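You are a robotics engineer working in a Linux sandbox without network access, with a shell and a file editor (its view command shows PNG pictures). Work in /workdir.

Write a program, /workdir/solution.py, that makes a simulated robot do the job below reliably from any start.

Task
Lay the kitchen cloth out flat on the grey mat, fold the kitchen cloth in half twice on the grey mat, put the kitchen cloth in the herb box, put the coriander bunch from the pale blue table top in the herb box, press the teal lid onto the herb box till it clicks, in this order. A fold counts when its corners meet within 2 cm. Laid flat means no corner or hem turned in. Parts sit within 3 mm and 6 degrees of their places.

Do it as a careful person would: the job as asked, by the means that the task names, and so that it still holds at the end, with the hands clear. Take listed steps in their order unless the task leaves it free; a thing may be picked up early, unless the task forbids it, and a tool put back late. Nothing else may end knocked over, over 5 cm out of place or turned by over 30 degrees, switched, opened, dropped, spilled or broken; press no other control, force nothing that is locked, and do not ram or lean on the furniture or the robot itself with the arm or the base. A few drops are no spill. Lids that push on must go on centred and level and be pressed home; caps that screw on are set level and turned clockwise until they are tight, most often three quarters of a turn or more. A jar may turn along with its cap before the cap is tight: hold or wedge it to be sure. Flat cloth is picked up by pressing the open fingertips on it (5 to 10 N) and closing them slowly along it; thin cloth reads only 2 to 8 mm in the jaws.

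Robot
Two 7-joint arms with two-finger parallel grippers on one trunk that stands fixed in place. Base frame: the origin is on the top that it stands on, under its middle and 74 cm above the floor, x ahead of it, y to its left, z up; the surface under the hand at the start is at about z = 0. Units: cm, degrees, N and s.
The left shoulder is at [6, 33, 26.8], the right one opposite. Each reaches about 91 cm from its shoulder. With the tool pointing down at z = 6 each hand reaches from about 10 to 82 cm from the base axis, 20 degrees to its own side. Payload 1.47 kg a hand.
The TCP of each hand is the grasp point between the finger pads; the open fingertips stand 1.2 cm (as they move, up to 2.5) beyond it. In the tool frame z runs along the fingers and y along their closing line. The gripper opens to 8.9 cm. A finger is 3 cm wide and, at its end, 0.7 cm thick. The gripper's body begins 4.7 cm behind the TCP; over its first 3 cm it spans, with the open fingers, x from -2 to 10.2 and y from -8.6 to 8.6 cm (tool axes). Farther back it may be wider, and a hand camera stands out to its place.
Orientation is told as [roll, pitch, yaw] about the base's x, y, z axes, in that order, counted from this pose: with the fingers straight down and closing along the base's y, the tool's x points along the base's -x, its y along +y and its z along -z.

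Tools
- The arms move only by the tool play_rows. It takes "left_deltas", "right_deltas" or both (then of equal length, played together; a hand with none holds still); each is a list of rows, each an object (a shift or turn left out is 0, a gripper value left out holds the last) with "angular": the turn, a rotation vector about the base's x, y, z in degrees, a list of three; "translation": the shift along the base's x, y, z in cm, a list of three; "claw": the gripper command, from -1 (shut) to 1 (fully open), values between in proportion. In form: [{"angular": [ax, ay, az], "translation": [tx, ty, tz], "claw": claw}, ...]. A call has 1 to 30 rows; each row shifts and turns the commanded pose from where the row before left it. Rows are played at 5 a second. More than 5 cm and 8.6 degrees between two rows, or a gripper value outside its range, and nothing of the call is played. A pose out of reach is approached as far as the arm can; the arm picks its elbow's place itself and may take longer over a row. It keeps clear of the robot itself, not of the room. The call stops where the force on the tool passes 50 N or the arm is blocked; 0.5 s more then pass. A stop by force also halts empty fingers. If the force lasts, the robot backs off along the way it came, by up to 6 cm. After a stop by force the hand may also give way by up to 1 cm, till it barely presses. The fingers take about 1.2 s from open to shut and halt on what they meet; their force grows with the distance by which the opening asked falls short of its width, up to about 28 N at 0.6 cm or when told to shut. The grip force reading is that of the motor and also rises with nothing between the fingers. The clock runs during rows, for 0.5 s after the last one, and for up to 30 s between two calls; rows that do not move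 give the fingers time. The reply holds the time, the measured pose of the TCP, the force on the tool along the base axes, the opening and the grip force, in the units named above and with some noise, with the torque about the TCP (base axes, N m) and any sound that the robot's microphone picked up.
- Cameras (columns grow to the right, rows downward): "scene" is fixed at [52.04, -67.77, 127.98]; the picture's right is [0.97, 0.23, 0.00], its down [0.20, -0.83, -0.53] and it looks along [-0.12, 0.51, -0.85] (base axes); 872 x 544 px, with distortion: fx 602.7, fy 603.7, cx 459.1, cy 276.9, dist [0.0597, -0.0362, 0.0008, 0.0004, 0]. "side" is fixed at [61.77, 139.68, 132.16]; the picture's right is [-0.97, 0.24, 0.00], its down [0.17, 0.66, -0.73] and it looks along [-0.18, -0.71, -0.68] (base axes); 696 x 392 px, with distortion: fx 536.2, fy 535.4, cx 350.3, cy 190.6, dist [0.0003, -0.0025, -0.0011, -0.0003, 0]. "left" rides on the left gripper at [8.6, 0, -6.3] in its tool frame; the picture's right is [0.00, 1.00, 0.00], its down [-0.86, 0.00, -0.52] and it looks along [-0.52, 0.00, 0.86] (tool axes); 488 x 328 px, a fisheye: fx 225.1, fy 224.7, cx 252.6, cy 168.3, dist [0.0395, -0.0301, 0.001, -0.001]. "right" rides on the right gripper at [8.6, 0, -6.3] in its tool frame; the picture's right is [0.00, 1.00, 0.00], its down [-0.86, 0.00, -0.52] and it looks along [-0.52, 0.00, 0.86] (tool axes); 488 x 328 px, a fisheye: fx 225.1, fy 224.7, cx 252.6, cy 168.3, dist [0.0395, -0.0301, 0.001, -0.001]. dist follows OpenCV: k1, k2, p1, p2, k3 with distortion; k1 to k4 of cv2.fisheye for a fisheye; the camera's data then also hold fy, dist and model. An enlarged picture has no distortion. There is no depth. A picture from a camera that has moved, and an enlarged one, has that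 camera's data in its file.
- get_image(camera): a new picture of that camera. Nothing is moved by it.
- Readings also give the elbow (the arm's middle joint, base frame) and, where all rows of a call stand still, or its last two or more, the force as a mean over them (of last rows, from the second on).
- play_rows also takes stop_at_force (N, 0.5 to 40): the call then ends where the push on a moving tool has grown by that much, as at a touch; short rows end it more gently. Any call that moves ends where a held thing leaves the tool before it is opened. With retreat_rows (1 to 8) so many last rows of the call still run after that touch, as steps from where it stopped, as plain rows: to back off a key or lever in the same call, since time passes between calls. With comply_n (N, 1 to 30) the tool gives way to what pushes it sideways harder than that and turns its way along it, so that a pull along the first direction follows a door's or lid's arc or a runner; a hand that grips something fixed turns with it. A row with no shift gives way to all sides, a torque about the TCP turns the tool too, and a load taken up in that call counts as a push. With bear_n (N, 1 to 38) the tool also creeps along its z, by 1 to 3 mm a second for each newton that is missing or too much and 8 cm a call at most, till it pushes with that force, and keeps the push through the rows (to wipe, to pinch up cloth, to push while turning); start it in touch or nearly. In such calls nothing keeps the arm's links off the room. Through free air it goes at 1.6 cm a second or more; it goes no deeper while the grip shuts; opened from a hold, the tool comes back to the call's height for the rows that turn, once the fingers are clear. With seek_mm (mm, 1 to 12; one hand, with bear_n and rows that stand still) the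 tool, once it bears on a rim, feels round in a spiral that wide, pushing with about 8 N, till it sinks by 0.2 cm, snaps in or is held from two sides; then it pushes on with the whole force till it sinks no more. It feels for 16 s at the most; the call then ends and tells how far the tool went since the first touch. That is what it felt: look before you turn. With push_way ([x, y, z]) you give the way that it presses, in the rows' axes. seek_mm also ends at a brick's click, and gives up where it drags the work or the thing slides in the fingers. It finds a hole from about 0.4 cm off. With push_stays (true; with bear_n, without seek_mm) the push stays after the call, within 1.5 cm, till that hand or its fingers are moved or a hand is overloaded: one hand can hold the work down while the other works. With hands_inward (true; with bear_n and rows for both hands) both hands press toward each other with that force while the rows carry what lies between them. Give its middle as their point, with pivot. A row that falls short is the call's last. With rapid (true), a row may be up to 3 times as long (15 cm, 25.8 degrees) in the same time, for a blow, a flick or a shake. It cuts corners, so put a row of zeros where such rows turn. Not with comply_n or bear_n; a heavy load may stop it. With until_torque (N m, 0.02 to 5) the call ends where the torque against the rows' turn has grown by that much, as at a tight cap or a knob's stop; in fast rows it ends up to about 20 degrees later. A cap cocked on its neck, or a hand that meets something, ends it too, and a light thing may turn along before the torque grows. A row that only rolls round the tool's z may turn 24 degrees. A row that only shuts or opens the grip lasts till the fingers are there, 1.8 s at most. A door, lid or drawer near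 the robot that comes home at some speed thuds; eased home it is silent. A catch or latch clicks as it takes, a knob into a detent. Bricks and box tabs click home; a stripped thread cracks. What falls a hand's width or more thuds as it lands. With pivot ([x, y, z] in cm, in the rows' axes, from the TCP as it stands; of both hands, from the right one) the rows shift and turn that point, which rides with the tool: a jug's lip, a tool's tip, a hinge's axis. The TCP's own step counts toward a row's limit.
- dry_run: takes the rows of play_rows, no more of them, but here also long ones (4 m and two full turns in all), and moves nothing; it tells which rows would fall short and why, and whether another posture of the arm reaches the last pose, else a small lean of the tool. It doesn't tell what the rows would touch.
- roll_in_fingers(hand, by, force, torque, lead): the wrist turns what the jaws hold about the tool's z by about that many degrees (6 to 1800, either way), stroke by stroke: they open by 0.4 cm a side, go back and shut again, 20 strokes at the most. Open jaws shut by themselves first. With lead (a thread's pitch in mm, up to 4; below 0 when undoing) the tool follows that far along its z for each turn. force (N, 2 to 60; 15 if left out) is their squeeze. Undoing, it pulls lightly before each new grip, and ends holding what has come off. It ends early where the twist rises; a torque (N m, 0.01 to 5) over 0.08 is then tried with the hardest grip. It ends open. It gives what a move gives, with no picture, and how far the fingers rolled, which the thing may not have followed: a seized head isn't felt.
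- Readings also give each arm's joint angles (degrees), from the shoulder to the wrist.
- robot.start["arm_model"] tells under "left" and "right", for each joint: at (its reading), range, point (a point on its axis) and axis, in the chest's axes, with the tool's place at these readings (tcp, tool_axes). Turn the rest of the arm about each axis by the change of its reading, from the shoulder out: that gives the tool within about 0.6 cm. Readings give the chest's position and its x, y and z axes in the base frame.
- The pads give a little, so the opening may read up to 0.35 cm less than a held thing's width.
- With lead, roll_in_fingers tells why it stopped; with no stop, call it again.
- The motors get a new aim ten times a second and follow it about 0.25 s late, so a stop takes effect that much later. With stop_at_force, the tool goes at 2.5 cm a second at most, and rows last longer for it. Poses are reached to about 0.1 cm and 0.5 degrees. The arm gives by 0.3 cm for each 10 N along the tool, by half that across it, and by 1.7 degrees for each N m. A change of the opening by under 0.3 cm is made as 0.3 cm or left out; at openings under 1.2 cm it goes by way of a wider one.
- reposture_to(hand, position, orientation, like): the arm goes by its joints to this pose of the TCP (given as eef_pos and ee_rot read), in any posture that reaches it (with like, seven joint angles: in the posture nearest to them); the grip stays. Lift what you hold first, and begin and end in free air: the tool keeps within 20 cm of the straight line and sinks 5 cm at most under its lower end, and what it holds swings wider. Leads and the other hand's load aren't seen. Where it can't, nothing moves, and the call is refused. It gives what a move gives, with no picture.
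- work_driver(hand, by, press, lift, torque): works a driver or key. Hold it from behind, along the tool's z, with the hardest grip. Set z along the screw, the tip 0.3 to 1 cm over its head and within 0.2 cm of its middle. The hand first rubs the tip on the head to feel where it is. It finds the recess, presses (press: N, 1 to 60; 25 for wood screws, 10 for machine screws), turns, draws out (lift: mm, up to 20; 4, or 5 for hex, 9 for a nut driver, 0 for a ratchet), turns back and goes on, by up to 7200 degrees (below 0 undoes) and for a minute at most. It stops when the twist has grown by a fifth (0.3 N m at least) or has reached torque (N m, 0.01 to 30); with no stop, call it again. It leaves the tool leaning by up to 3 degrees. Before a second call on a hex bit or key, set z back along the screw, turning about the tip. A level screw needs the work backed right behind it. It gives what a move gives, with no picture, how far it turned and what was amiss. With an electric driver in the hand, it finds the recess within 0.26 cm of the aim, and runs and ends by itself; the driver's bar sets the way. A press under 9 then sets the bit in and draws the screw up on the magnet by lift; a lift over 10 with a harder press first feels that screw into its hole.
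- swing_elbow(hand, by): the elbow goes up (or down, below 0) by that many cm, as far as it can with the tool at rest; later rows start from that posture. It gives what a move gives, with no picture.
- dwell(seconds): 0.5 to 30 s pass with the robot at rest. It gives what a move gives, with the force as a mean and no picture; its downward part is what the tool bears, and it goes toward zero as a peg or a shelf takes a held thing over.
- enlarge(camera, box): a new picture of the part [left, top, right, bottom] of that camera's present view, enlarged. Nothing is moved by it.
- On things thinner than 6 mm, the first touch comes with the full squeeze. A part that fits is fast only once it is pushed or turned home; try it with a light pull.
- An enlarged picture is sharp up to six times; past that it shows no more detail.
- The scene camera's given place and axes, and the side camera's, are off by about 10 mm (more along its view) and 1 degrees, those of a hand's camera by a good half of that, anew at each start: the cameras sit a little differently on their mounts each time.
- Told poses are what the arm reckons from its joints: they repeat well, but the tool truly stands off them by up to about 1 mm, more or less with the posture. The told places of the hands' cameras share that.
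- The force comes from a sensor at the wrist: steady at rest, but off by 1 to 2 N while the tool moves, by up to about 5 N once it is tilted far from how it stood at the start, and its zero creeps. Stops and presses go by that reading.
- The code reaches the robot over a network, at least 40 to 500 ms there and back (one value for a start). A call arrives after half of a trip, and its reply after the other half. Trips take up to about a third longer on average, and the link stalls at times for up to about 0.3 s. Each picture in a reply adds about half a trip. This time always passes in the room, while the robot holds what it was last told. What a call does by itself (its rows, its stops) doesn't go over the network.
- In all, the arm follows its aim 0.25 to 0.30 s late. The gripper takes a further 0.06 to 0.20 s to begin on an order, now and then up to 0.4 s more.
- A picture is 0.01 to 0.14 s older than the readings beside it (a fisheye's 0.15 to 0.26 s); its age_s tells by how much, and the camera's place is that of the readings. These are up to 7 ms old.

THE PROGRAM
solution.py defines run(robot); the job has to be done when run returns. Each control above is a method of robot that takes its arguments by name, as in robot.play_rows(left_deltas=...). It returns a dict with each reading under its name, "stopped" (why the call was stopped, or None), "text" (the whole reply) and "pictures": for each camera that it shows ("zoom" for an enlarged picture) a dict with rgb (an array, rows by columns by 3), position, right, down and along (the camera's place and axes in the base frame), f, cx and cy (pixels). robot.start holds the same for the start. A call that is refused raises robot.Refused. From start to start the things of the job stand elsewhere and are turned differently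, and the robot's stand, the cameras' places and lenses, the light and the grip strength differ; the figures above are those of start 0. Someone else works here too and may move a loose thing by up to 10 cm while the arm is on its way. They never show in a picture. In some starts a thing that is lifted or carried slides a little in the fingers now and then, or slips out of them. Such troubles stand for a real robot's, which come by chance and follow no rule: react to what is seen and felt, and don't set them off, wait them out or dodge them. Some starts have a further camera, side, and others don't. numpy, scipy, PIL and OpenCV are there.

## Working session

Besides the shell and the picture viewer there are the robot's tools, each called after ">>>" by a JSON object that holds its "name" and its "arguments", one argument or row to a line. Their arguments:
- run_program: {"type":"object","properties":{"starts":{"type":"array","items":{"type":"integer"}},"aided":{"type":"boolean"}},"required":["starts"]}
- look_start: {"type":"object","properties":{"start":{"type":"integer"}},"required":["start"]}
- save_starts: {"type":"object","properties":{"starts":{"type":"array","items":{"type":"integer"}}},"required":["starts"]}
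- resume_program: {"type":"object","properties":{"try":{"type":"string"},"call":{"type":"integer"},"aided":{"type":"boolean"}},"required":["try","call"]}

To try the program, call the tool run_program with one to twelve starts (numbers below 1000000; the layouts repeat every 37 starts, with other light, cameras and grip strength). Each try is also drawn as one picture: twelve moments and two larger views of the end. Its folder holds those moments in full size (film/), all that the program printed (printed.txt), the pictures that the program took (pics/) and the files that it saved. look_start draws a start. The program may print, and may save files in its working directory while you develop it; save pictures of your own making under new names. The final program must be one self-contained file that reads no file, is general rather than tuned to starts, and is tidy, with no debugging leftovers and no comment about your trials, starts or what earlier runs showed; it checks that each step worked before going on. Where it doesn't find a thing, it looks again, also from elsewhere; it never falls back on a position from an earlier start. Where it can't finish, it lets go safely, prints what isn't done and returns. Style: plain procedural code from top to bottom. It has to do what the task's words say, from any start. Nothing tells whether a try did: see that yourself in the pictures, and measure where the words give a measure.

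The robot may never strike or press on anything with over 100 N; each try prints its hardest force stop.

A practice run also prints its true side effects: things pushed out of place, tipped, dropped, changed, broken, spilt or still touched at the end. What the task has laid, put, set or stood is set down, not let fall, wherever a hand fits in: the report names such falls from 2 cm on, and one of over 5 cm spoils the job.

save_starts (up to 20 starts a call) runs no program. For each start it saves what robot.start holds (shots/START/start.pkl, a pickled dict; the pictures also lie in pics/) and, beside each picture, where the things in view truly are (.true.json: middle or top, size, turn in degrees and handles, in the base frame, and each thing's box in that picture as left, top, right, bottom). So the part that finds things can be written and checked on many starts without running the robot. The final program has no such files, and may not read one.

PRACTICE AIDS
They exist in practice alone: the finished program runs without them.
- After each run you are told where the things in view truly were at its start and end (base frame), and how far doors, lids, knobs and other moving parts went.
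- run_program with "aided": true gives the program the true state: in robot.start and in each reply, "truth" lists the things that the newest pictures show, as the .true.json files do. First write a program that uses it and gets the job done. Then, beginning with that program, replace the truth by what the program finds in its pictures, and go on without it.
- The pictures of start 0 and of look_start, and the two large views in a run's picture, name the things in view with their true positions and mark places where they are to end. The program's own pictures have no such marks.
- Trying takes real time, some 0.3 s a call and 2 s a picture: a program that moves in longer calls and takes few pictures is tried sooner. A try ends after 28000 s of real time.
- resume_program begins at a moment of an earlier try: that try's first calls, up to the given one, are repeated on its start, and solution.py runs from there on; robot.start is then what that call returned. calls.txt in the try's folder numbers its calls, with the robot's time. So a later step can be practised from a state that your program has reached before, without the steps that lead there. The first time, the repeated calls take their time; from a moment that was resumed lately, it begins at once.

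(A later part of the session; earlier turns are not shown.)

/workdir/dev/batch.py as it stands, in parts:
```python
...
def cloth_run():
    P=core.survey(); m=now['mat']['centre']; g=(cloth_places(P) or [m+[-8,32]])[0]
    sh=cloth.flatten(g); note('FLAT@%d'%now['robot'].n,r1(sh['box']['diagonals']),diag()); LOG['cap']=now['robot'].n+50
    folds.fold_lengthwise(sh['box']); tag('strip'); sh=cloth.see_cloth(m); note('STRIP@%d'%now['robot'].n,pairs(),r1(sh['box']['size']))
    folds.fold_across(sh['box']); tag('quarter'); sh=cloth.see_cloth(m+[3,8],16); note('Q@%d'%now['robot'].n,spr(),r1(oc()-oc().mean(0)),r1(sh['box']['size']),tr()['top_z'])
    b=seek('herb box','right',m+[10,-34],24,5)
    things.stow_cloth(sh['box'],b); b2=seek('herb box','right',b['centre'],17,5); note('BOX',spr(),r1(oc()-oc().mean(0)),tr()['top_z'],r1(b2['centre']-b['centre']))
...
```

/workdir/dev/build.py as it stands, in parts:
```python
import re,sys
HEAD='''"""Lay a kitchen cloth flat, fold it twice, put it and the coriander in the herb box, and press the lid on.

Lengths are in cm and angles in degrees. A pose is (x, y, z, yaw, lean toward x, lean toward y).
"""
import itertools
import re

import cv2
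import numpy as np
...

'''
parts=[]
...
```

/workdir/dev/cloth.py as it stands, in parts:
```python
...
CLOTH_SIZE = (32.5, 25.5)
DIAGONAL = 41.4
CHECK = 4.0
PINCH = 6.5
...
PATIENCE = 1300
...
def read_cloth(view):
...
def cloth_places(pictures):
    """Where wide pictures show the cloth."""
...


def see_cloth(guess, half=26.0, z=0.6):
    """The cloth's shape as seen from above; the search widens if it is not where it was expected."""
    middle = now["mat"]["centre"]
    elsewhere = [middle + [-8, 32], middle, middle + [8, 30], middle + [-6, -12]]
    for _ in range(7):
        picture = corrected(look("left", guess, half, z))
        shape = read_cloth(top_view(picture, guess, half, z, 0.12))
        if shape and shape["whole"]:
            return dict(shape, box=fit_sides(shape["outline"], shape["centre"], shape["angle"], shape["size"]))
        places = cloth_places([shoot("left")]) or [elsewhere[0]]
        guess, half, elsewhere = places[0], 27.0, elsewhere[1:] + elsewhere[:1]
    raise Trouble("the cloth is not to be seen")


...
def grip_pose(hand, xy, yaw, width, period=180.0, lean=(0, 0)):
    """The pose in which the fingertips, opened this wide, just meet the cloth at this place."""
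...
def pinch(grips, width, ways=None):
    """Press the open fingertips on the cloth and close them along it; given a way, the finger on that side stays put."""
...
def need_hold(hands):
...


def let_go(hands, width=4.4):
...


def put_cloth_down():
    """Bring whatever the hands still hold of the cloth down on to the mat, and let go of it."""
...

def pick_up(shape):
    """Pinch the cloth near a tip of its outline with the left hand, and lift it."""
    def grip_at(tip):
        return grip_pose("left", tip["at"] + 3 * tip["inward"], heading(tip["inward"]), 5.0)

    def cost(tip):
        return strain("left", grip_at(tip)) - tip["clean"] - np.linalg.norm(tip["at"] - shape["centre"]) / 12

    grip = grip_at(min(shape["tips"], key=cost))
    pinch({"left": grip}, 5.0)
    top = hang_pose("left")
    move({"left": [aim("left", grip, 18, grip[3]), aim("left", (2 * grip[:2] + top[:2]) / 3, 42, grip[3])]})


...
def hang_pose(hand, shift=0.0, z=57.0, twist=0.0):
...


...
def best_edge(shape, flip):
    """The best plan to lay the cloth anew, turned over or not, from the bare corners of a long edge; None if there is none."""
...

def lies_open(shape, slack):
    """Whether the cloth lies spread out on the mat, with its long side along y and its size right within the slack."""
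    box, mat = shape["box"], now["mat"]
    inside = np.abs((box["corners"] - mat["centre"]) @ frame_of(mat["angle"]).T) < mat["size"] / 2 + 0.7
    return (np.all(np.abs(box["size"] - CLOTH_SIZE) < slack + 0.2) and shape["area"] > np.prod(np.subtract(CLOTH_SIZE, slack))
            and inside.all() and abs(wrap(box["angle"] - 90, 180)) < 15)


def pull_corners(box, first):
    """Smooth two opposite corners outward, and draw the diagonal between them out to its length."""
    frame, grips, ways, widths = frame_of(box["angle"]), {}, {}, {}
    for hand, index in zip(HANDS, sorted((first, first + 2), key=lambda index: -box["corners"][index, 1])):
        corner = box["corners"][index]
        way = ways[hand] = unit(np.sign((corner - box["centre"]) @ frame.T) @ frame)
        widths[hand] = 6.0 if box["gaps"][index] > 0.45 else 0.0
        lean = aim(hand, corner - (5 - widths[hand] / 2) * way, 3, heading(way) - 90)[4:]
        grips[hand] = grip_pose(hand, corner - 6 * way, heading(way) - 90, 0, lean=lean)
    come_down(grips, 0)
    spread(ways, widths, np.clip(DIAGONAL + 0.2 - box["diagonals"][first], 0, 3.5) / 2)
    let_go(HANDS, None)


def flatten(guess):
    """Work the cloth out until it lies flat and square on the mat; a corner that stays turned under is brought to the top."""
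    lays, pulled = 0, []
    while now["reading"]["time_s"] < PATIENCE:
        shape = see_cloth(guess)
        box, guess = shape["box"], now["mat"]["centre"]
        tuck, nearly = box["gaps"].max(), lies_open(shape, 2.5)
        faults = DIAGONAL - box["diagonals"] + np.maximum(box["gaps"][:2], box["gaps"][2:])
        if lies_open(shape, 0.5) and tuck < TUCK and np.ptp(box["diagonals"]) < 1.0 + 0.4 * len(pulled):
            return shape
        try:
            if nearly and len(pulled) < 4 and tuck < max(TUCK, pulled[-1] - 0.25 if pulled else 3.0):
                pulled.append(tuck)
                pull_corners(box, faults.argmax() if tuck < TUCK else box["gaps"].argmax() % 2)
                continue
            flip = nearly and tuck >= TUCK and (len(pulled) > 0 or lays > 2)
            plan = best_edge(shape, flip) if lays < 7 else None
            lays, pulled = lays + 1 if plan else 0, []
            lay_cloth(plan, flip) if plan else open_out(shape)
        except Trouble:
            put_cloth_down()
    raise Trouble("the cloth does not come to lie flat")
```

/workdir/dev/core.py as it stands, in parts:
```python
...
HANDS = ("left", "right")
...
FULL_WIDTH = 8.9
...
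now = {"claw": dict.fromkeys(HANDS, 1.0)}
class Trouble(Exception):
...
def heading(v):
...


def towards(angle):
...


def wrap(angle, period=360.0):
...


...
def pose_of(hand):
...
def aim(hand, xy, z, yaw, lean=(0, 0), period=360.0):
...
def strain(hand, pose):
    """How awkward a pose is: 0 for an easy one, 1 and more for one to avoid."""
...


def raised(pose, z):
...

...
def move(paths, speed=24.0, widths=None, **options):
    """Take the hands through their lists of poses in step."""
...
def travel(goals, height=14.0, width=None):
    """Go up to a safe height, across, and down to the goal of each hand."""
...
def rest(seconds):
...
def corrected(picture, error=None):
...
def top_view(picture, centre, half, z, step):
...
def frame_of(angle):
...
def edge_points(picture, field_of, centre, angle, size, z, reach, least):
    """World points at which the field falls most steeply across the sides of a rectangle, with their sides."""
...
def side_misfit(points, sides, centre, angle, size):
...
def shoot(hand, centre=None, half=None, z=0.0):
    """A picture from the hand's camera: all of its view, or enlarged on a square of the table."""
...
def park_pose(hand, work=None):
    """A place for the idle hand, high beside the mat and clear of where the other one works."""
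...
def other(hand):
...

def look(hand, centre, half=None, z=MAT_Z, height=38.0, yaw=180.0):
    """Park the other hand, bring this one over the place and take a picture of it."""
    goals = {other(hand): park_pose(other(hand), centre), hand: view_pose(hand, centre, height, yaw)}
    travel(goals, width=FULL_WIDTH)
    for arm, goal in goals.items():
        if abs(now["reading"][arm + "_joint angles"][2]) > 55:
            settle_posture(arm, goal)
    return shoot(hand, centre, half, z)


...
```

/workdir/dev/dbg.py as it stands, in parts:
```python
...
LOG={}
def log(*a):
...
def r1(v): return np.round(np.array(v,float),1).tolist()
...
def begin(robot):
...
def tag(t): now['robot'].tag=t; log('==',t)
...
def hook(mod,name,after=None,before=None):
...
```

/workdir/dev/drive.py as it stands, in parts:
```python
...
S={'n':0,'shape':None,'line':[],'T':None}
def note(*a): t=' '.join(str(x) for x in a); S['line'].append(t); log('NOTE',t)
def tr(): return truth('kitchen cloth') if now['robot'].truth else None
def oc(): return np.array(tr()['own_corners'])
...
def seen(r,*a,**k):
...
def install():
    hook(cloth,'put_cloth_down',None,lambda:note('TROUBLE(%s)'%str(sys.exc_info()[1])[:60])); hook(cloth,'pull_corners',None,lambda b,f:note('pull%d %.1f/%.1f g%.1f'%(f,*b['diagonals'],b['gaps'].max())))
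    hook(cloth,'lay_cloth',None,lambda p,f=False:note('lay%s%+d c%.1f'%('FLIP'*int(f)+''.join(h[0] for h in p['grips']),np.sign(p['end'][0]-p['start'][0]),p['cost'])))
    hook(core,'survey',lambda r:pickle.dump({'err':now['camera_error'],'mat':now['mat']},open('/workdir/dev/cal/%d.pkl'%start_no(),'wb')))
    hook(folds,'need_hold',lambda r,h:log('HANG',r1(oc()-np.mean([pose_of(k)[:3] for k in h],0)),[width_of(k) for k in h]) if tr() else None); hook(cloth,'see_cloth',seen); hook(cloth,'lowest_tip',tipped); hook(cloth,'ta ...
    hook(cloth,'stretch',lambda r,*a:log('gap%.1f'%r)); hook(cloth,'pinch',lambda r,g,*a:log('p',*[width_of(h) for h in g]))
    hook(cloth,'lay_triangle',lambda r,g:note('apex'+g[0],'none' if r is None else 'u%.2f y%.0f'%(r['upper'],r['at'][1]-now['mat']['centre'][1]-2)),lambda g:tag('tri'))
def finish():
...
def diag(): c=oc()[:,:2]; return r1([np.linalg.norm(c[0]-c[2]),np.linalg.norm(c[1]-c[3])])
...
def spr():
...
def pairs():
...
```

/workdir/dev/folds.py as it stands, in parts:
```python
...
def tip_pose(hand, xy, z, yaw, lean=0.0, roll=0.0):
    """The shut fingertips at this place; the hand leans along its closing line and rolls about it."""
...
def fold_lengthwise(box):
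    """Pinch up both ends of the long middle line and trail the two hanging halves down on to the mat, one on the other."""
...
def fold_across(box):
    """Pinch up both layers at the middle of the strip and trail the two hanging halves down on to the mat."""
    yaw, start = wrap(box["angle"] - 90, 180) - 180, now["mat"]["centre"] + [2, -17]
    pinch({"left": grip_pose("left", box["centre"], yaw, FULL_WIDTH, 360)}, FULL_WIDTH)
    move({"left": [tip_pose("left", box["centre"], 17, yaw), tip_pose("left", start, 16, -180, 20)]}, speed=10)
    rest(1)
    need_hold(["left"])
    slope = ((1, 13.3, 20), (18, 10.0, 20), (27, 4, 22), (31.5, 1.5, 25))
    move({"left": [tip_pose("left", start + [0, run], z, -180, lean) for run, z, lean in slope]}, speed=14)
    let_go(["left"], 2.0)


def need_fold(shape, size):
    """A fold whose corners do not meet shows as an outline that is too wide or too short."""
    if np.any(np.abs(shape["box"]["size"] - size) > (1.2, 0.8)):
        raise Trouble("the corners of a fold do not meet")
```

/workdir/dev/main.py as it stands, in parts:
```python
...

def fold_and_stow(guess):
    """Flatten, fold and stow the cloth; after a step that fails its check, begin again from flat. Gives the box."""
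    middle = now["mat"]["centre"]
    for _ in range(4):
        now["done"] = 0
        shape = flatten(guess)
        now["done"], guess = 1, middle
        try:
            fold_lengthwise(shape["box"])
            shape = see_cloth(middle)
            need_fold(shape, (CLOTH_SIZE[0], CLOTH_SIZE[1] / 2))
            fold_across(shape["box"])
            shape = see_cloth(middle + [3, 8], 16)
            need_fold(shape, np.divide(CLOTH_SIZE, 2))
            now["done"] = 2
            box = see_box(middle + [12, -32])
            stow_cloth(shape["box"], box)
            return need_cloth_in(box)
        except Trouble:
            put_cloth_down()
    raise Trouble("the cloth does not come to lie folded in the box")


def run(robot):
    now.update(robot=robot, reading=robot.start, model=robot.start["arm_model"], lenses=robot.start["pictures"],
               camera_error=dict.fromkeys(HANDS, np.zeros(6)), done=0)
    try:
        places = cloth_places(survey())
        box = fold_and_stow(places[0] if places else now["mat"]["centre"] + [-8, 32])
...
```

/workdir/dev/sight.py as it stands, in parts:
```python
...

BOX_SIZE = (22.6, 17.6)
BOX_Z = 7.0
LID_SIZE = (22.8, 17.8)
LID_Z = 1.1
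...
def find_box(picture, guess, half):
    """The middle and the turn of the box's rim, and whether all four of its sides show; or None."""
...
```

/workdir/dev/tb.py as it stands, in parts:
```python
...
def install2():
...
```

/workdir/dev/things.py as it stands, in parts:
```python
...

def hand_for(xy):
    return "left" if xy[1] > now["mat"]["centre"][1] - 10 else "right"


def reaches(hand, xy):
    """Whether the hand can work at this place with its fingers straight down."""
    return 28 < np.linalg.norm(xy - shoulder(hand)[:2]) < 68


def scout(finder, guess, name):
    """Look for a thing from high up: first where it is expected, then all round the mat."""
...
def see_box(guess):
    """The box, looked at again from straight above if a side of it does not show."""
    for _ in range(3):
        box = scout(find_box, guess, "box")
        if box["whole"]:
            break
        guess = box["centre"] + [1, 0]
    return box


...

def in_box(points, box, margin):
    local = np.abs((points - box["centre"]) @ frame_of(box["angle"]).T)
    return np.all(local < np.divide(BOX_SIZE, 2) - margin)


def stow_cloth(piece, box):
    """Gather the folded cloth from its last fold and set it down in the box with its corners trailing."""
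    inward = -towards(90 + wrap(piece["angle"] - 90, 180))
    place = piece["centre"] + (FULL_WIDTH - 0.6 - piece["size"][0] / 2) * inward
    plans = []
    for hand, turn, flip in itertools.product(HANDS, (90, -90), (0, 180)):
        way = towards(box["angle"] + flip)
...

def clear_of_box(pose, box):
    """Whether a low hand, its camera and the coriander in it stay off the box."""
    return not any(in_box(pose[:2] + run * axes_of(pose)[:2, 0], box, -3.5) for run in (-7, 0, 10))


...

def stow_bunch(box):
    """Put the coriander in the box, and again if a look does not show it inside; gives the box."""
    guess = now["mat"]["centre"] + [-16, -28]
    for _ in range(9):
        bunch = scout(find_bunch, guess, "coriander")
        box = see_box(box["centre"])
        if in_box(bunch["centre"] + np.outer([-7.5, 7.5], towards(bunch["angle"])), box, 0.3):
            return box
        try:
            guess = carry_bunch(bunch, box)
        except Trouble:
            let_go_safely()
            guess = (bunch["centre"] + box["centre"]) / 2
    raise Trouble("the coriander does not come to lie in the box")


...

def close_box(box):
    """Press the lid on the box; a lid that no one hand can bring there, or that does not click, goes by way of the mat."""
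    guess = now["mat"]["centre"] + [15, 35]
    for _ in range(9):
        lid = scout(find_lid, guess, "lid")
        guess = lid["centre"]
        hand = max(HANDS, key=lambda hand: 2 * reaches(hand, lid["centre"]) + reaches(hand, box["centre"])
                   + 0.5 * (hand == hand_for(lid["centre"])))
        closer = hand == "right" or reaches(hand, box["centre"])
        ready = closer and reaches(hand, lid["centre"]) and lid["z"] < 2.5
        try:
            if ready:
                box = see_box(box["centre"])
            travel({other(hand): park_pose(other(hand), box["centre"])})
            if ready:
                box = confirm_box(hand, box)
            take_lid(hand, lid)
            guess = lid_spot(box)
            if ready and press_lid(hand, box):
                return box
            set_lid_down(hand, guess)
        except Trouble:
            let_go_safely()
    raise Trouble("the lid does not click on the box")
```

View /tmp/m.png

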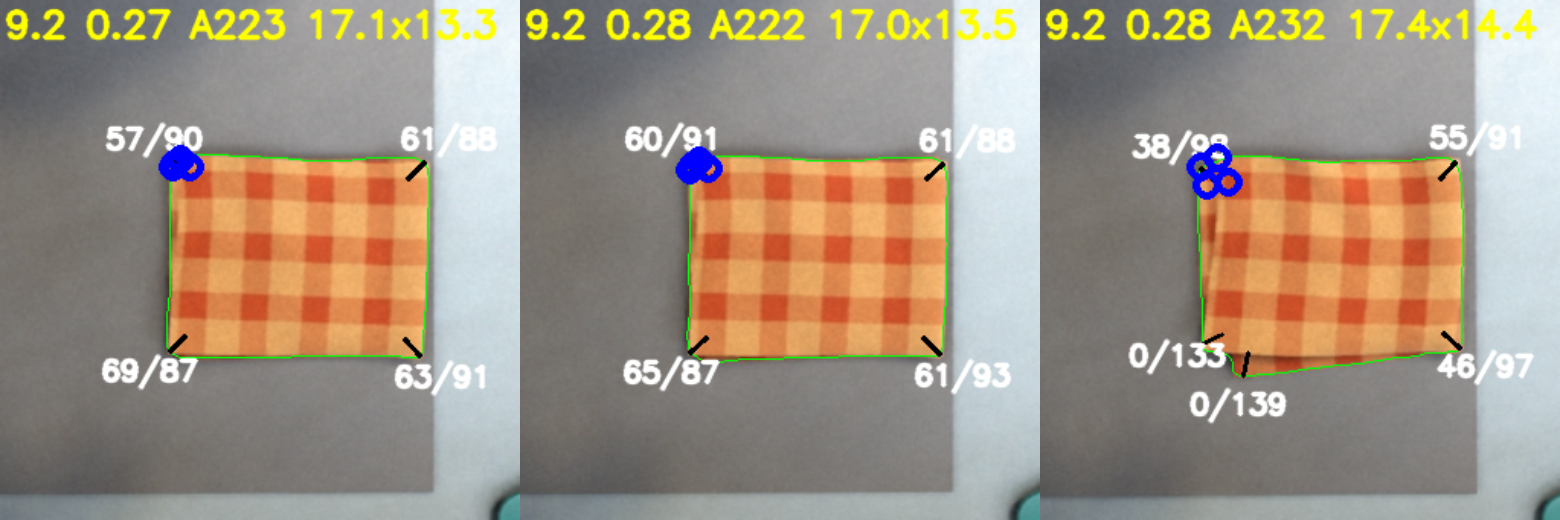

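```bash
cd /workdir/dev; cp things.py things_v1.py; python3 - <<'E'
def sub(f,a,b,n=1):
    s=open(f).read(); assert s.count(a)>=1,(f,a); open(f,'w').write(s.replace(a,b))
def between(f,a,b,new):
    s=open(f).read(); i=s.index(a); j=s.index(b,i) if b else len(s); open(f,'w').write(s[:i]+new+s[j:])
sub('folds.py','((1, 13.3, 20), (18, 10.0, 20), (27, 4, 22), (31.5, 1.5, 25))','((1, 13.3, 20), (16.5, 10.0, 20), (25.5, 4, 22), (30, 1.5, 25))')
between('folds.py','def need_fold',None,'''def lies_folded(shape, folds):
    """Whether the cloth lies on the mat, folded so often; corners that do not meet show as an outline too large or too small."""
    size = np.divide(CLOTH_SIZE, (folds, 2))
    return (np.all(shape["size"] < size + (1.45, 1.35)) and np.all(shape["box"]["size"] > size - (1.0, 0.7))
            and on_mat(shape["box"], 20))
''')
between('cloth.py','def lies_open','def pull_corners','''def on_mat(box, slant):
    """Whether the cloth's sides lie on the mat, the long ones along y within this slant."""
    mat = now["mat"]
    inside = np.abs((box["corners"] - mat["centre"]) @ frame_of(mat["angle"]).T) < mat["size"] / 2 + 0.7
    return inside.all() and abs(wrap(box["angle"] - 90, 180)) < slant


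def lies_open(shape, slack):
    """Whether the cloth lies spread out on the mat, with its size right within the slack."""
    return (np.all(np.abs(shape["box"]["size"] - CLOTH_SIZE) < slack + 0.2) and on_mat(shape["box"], 15)
            and shape["area"] > np.prod(np.subtract(CLOTH_SIZE, slack)))


''')
sub('cloth.py','plan = best_edge(shape, flip) if lays < 7 else None','plan = best_edge(shape, flip) if lays < 7 and shape["area"] > 0.57 * np.prod(CLOTH_SIZE) else None')
sub('cloth.py','''    def cost(tip):
        return strain("left", grip_at(tip)) - tip["clean"] - np.linalg.norm(tip["at"] - shape["centre"]) / 12

    grip = grip_at(min(shape["tips"], key=cost))
    pinch({"left": grip}, 5.0)
    top = hang_pose("left")
    move({"left": [aim("left", grip, 18, grip[3]), aim("left", (2 * grip[:2] + top[:2]) / 3, 42, grip[3])]})
''','''    def cost(choice):
        hand, tip = choice
        grip = grip_at(hand, tip)
        return (strain(hand, grip) + 2 * (hand == "right") + 9 * near_rim(grip[:2]) - tip["clean"]
                - np.linalg.norm(tip["at"] - shape["centre"]) / 12)

    hand, tip = min(itertools.product(HANDS, shape["tips"]), key=cost)
    grip, top = grip_at(hand, tip), hang_pose(hand)
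    travel({other(hand): park_pose(other(hand), grip)})
    pinch({hand: grip}, 5.0)
    move({hand: [aim(hand, grip, 22, grip[3]), aim(hand, (2 * grip[:2] + top[:2]) / 3, 42, grip[3])]})
    return hand
''')
sub('cloth.py','''    """Pinch the cloth near a tip of its outline with the left hand, and lift it."""
    def grip_at(tip):
        return grip_pose("left", tip["at"] + 3 * tip["inward"], heading(tip["inward"]), 5.0)
''','''    """Pinch the cloth near a tip of its outline and lift it; gives the hand that holds it."""
    def grip_at(hand, tip):
        return grip_pose(hand, tip["at"] + 3 * tip["inward"], heading(tip["inward"]), 5.0)
''')
sub('cloth.py','def pick_up(shape):','''def in_box(points, box, margin):
    local = np.abs((points - box["centre"]) @ frame_of(box["angle"]).T)
    return np.all(local < np.divide(BOX_SIZE, 2) - margin)


def near_rim(xy):
    """Whether a hand that comes down here would meet the box, as it was last seen."""
    return "box" in now and in_box(xy, now["box"], -5.5) and not in_box(xy, now["box"], 4.5)


def pick_up(shape):''')
sub('cloth.py','''    pick_up(shape)
    holder, passes, free = "left", 0, "left"
''','''    holder, passes, free = pick_up(shape), 0, "left"
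''')
sub('cloth.py','DIAGONAL = 41.4\n','BOX_SIZE = (22.6, 17.6)\nDIAGONAL = 41.4\n')
sub('sight.py','BOX_SIZE = (22.6, 17.6)\n','')
sub('cloth.py','picture = corrected(look("left", guess, half, z))','picture = corrected(look(hand_for(guess), guess, half, z))')
sub('cloth.py','cloth_places([shoot("left")])','cloth_places([shoot(hand_for(guess))])')
sub('cloth.py','middle + [-6, -12]]','middle + [0, -28]]')
between('things.py','def hand_for','def reaches','')
sub('core.py','def look(hand,','''def hand_for(xy):
    return "left" if xy[1] > now["mat"]["centre"][1] - 10 else "right"


def look(hand,''')
between('things.py','def in_box','def clear_of_box','''def way_into(hand, box, turn):
    """Poses that draw the hanging cloth over the end of the box nearer to the open table, and down on to its floor."""
    way = towards(box["angle"])
    way *= np.sign(way @ (now["mat"]["centre"] - [16, 0] - box["centre"]))
    return [tip_pose(hand, box["centre"] + run * way, z, heading(way) + turn)
            for run, z in ((13, 23), (13, 16.6), (11, 12.8), (5, 9.5), (2, 6), (-1, 1.6))], way


def rim_shows(hand, box):
    """Whether this hand's camera shows some of the rim where it is expected."""
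    points, sides = edge_points(corrected(shoot(hand)), box_field, box["centre"], box["angle"], BOX_SIZE, BOX_Z, 1.5, 0.25)
    return np.sum(np.abs(side_misfit(points, sides, box["centre"], box["angle"], BOX_SIZE)) < 0.6)


def stow_cloth(piece, box):
    """Gather all layers of the folded cloth from its last fold, and set it down in the box with its corners trailing."""
    inward = -towards(90 + wrap(piece["angle"] - 90, 180))
    place = piece["centre"] + (FULL_WIDTH - 0.7 - piece["size"][0] / 2) * inward

    def grip_for(hand, turn):
        return grip_pose(hand, place, heading(inward) + turn, FULL_WIDTH, 360)

    def cost(choice):
        grip, path = grip_for(*choice), way_into(choice[0], box, choice[1])[0]
        return sum(strain(choice[0], pose) for pose in (grip, path[1], path[-1])) + abs(grip[3] - path[0][3]) / 400

    hand, turn = min(itertools.product(HANDS, (90, -90)), key=cost)
    travel({other(hand): park_pose(other(hand), box["centre"] if hand == "left" else place)})
    pinch({hand: grip_for(hand, turn)}, FULL_WIDTH, {hand: inward})
    move({hand: [raised(pose_of(hand), 23)]}, speed=14)
    for _ in range(3):
        need_hold([hand])
        path, way = way_into(hand, box, turn)
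        move({hand: path[:2]}, speed=14)
        rest(1)
        move({hand: path[2:3]}, speed=8)
        if rim_shows(hand, box) > 20:
            break
        move({hand: [raised(path[0], 30)]}, speed=10)
        box = now["box"] = find_box(corrected(shoot(hand)), box["centre"], 14) or box
    need_hold([hand])
    move({hand: path[2:]}, stop_at_force=8)
    if np.linalg.norm(pose_of(hand)[:3] - path[-1][:3]) > 2:
        raise Trouble("the way into the box is blocked")
    move({hand: [path[-1] - [*(3 * way), 1.0, 0, 0, 0]]}, widths={hand: 6.0}, speed=2.5)
    let_go([hand], None)


def lies_in_box(box):
    """Whether the picture from above the box shows the cloth inside the rim."""
    shape = read_cloth(top_view(corrected(shoot(hand_for(box["centre"]))), box["centre"], 20, BOX_Z, 0.15))
    return shape is not None and in_box(shape["outline"], box, -0.3)


''')
sub('things.py','''        box = scout(find_box, guess, "box")
''','''        box = now["box"] = scout(find_box, guess, "box")
''')
between('main.py','def fold_and_stow','def run','''def fold_and_stow(guess):
    """Flatten, fold and stow the cloth; after each step, go on from the last one that a look bears out. Gives the box."""
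    middle, folds = now["mat"]["centre"], 0
    for _ in range(40):
        try:
            shape = see_cloth(guess) if folds else None
            while folds and not lies_folded(shape, folds):
                folds -= 1
            now["done"] = 2 if folds == 2 else min(folds, 1)
            if folds == 0:
                shape = flatten(guess)
                folds, guess = 1, middle
                fold_lengthwise(shape["box"])
            elif folds == 1:
                folds, guess = 2, middle + [2, 6]
                fold_across(shape["box"])
            else:
                stow_cloth(shape["box"], see_box(middle + [12, -32]))
                if lies_in_box(see_box(now["box"]["centre"])):
                    return now["box"]
        except Trouble:
            if now["reading"]["time_s"] > PATIENCE:
                raise
            put_cloth_down()
    raise Trouble("the cloth does not come to lie folded in the box")


''')
E
cat > full.py <<'E'
import sys; sys.path.insert(0,'/workdir/dev')
from drive import *
import main,tb
CAP=330
def checked(r,shape,k):
    n=now['robot'].n
    if S.get('chk')==n: return
    S['chk']=n
    if k==1: note('STRIP@%d'%n,r,'%.1f'%max(np.linalg.norm(p) for p in pairs()),r1(shape['size']))
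    else: note('Q@%d'%n,r,spr(),r1(shape['box']['size']),r1(shape['size']))
    log('CORNERS',r1(oc()-oc().mean(0)))
def stowed(r,*a): note('BOX@%d'%now['robot'].n,r,spr(),tr()['top_z']); log('CORNERS',r1(oc()-oc().mean(0)))
def run(robot):
    robot=begin(robot); install(); tb.install2(); LOG['cap']=CAP
    hook(folds,'lies_folded',checked); hook(things,'rim_shows',lambda r,*a:note('rim',r),lambda *a:tag('rim'))
    hook(cloth,'flatten',lambda r,*a:note('FLAT@%d'%now['robot'].n,diag()))
    hook(things,'lies_in_box',stowed,lambda *a:tag('inbox')); hook(things,'stow_bunch',lambda *a:note('IN'))
    hook(things,'close_box',lambda *a:note('CLOSED'))
    try: main.run(robot)
    except Cap: note('CAP')
    except Exception as e: note('EXC',repr(e)[:90]); log(traceback.format_exc())
    S['line']=[x for x in S['line'] if not re.fullmatch(r'e\d',x)]
    finish()
E
python3 -m pyflakes core.py 2>/dev/null | head; python3 build.py /tmp/sol.py && python3 -c "
import ast,sys;ast.parse(open('/tmp/sol.py').read())"; python3 -m pyflakes /tmp/sol.py 2>&1 | head; cp full.py ../solution.py
```

```text
python3.13: No module named pyflakes
```

```bash
cd /workdir/dev; sed -i 's/park_pose(other(hand), box\["centre"\] if hand == "left" else place)/park_pose(other(hand), box["centre"])/' things.py; cat > undef.py <<'E'
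import ast,builtins,sys
src=open(sys.argv[1]).read(); t=ast.parse(src)
defined=set(dir(builtins)); used={}
for n in ast.walk(t):
    if isinstance(n,(ast.FunctionDef,ast.ClassDef)): defined.add(n.name)
    if isinstance(n,ast.arg): defined.add(n.arg)
    if isinstance(n,ast.alias): defined.add((n.asname or n.name).split('.')[0])
    if isinstance(n,ast.ExceptHandler) and n.name: defined.add(n.name)
    if isinstance(n,ast.Name):
        if isinstance(n.ctx,ast.Load): used[n.id]=used.get(n.id,0)+1
        else: defined.add(n.id)
print('undefined',[u for u in used if u not in defined])
top=[n.name for n in t.body if isinstance(n,(ast.FunctionDef,ast.ClassDef))]+[x.id for n in t.body if isinstance(n,ast.Assign) for x in n.targets]
print('unused',[x for x in top if x not in used],'dups',[x for x in set(top) if top.count(x)>1],'lines',src.count('\n'))
E
python3 build.py /tmp/sol.py; python3 undef.py /tmp/sol.py
```

```text
undefined []
unused [] dups [] lines 1522
```

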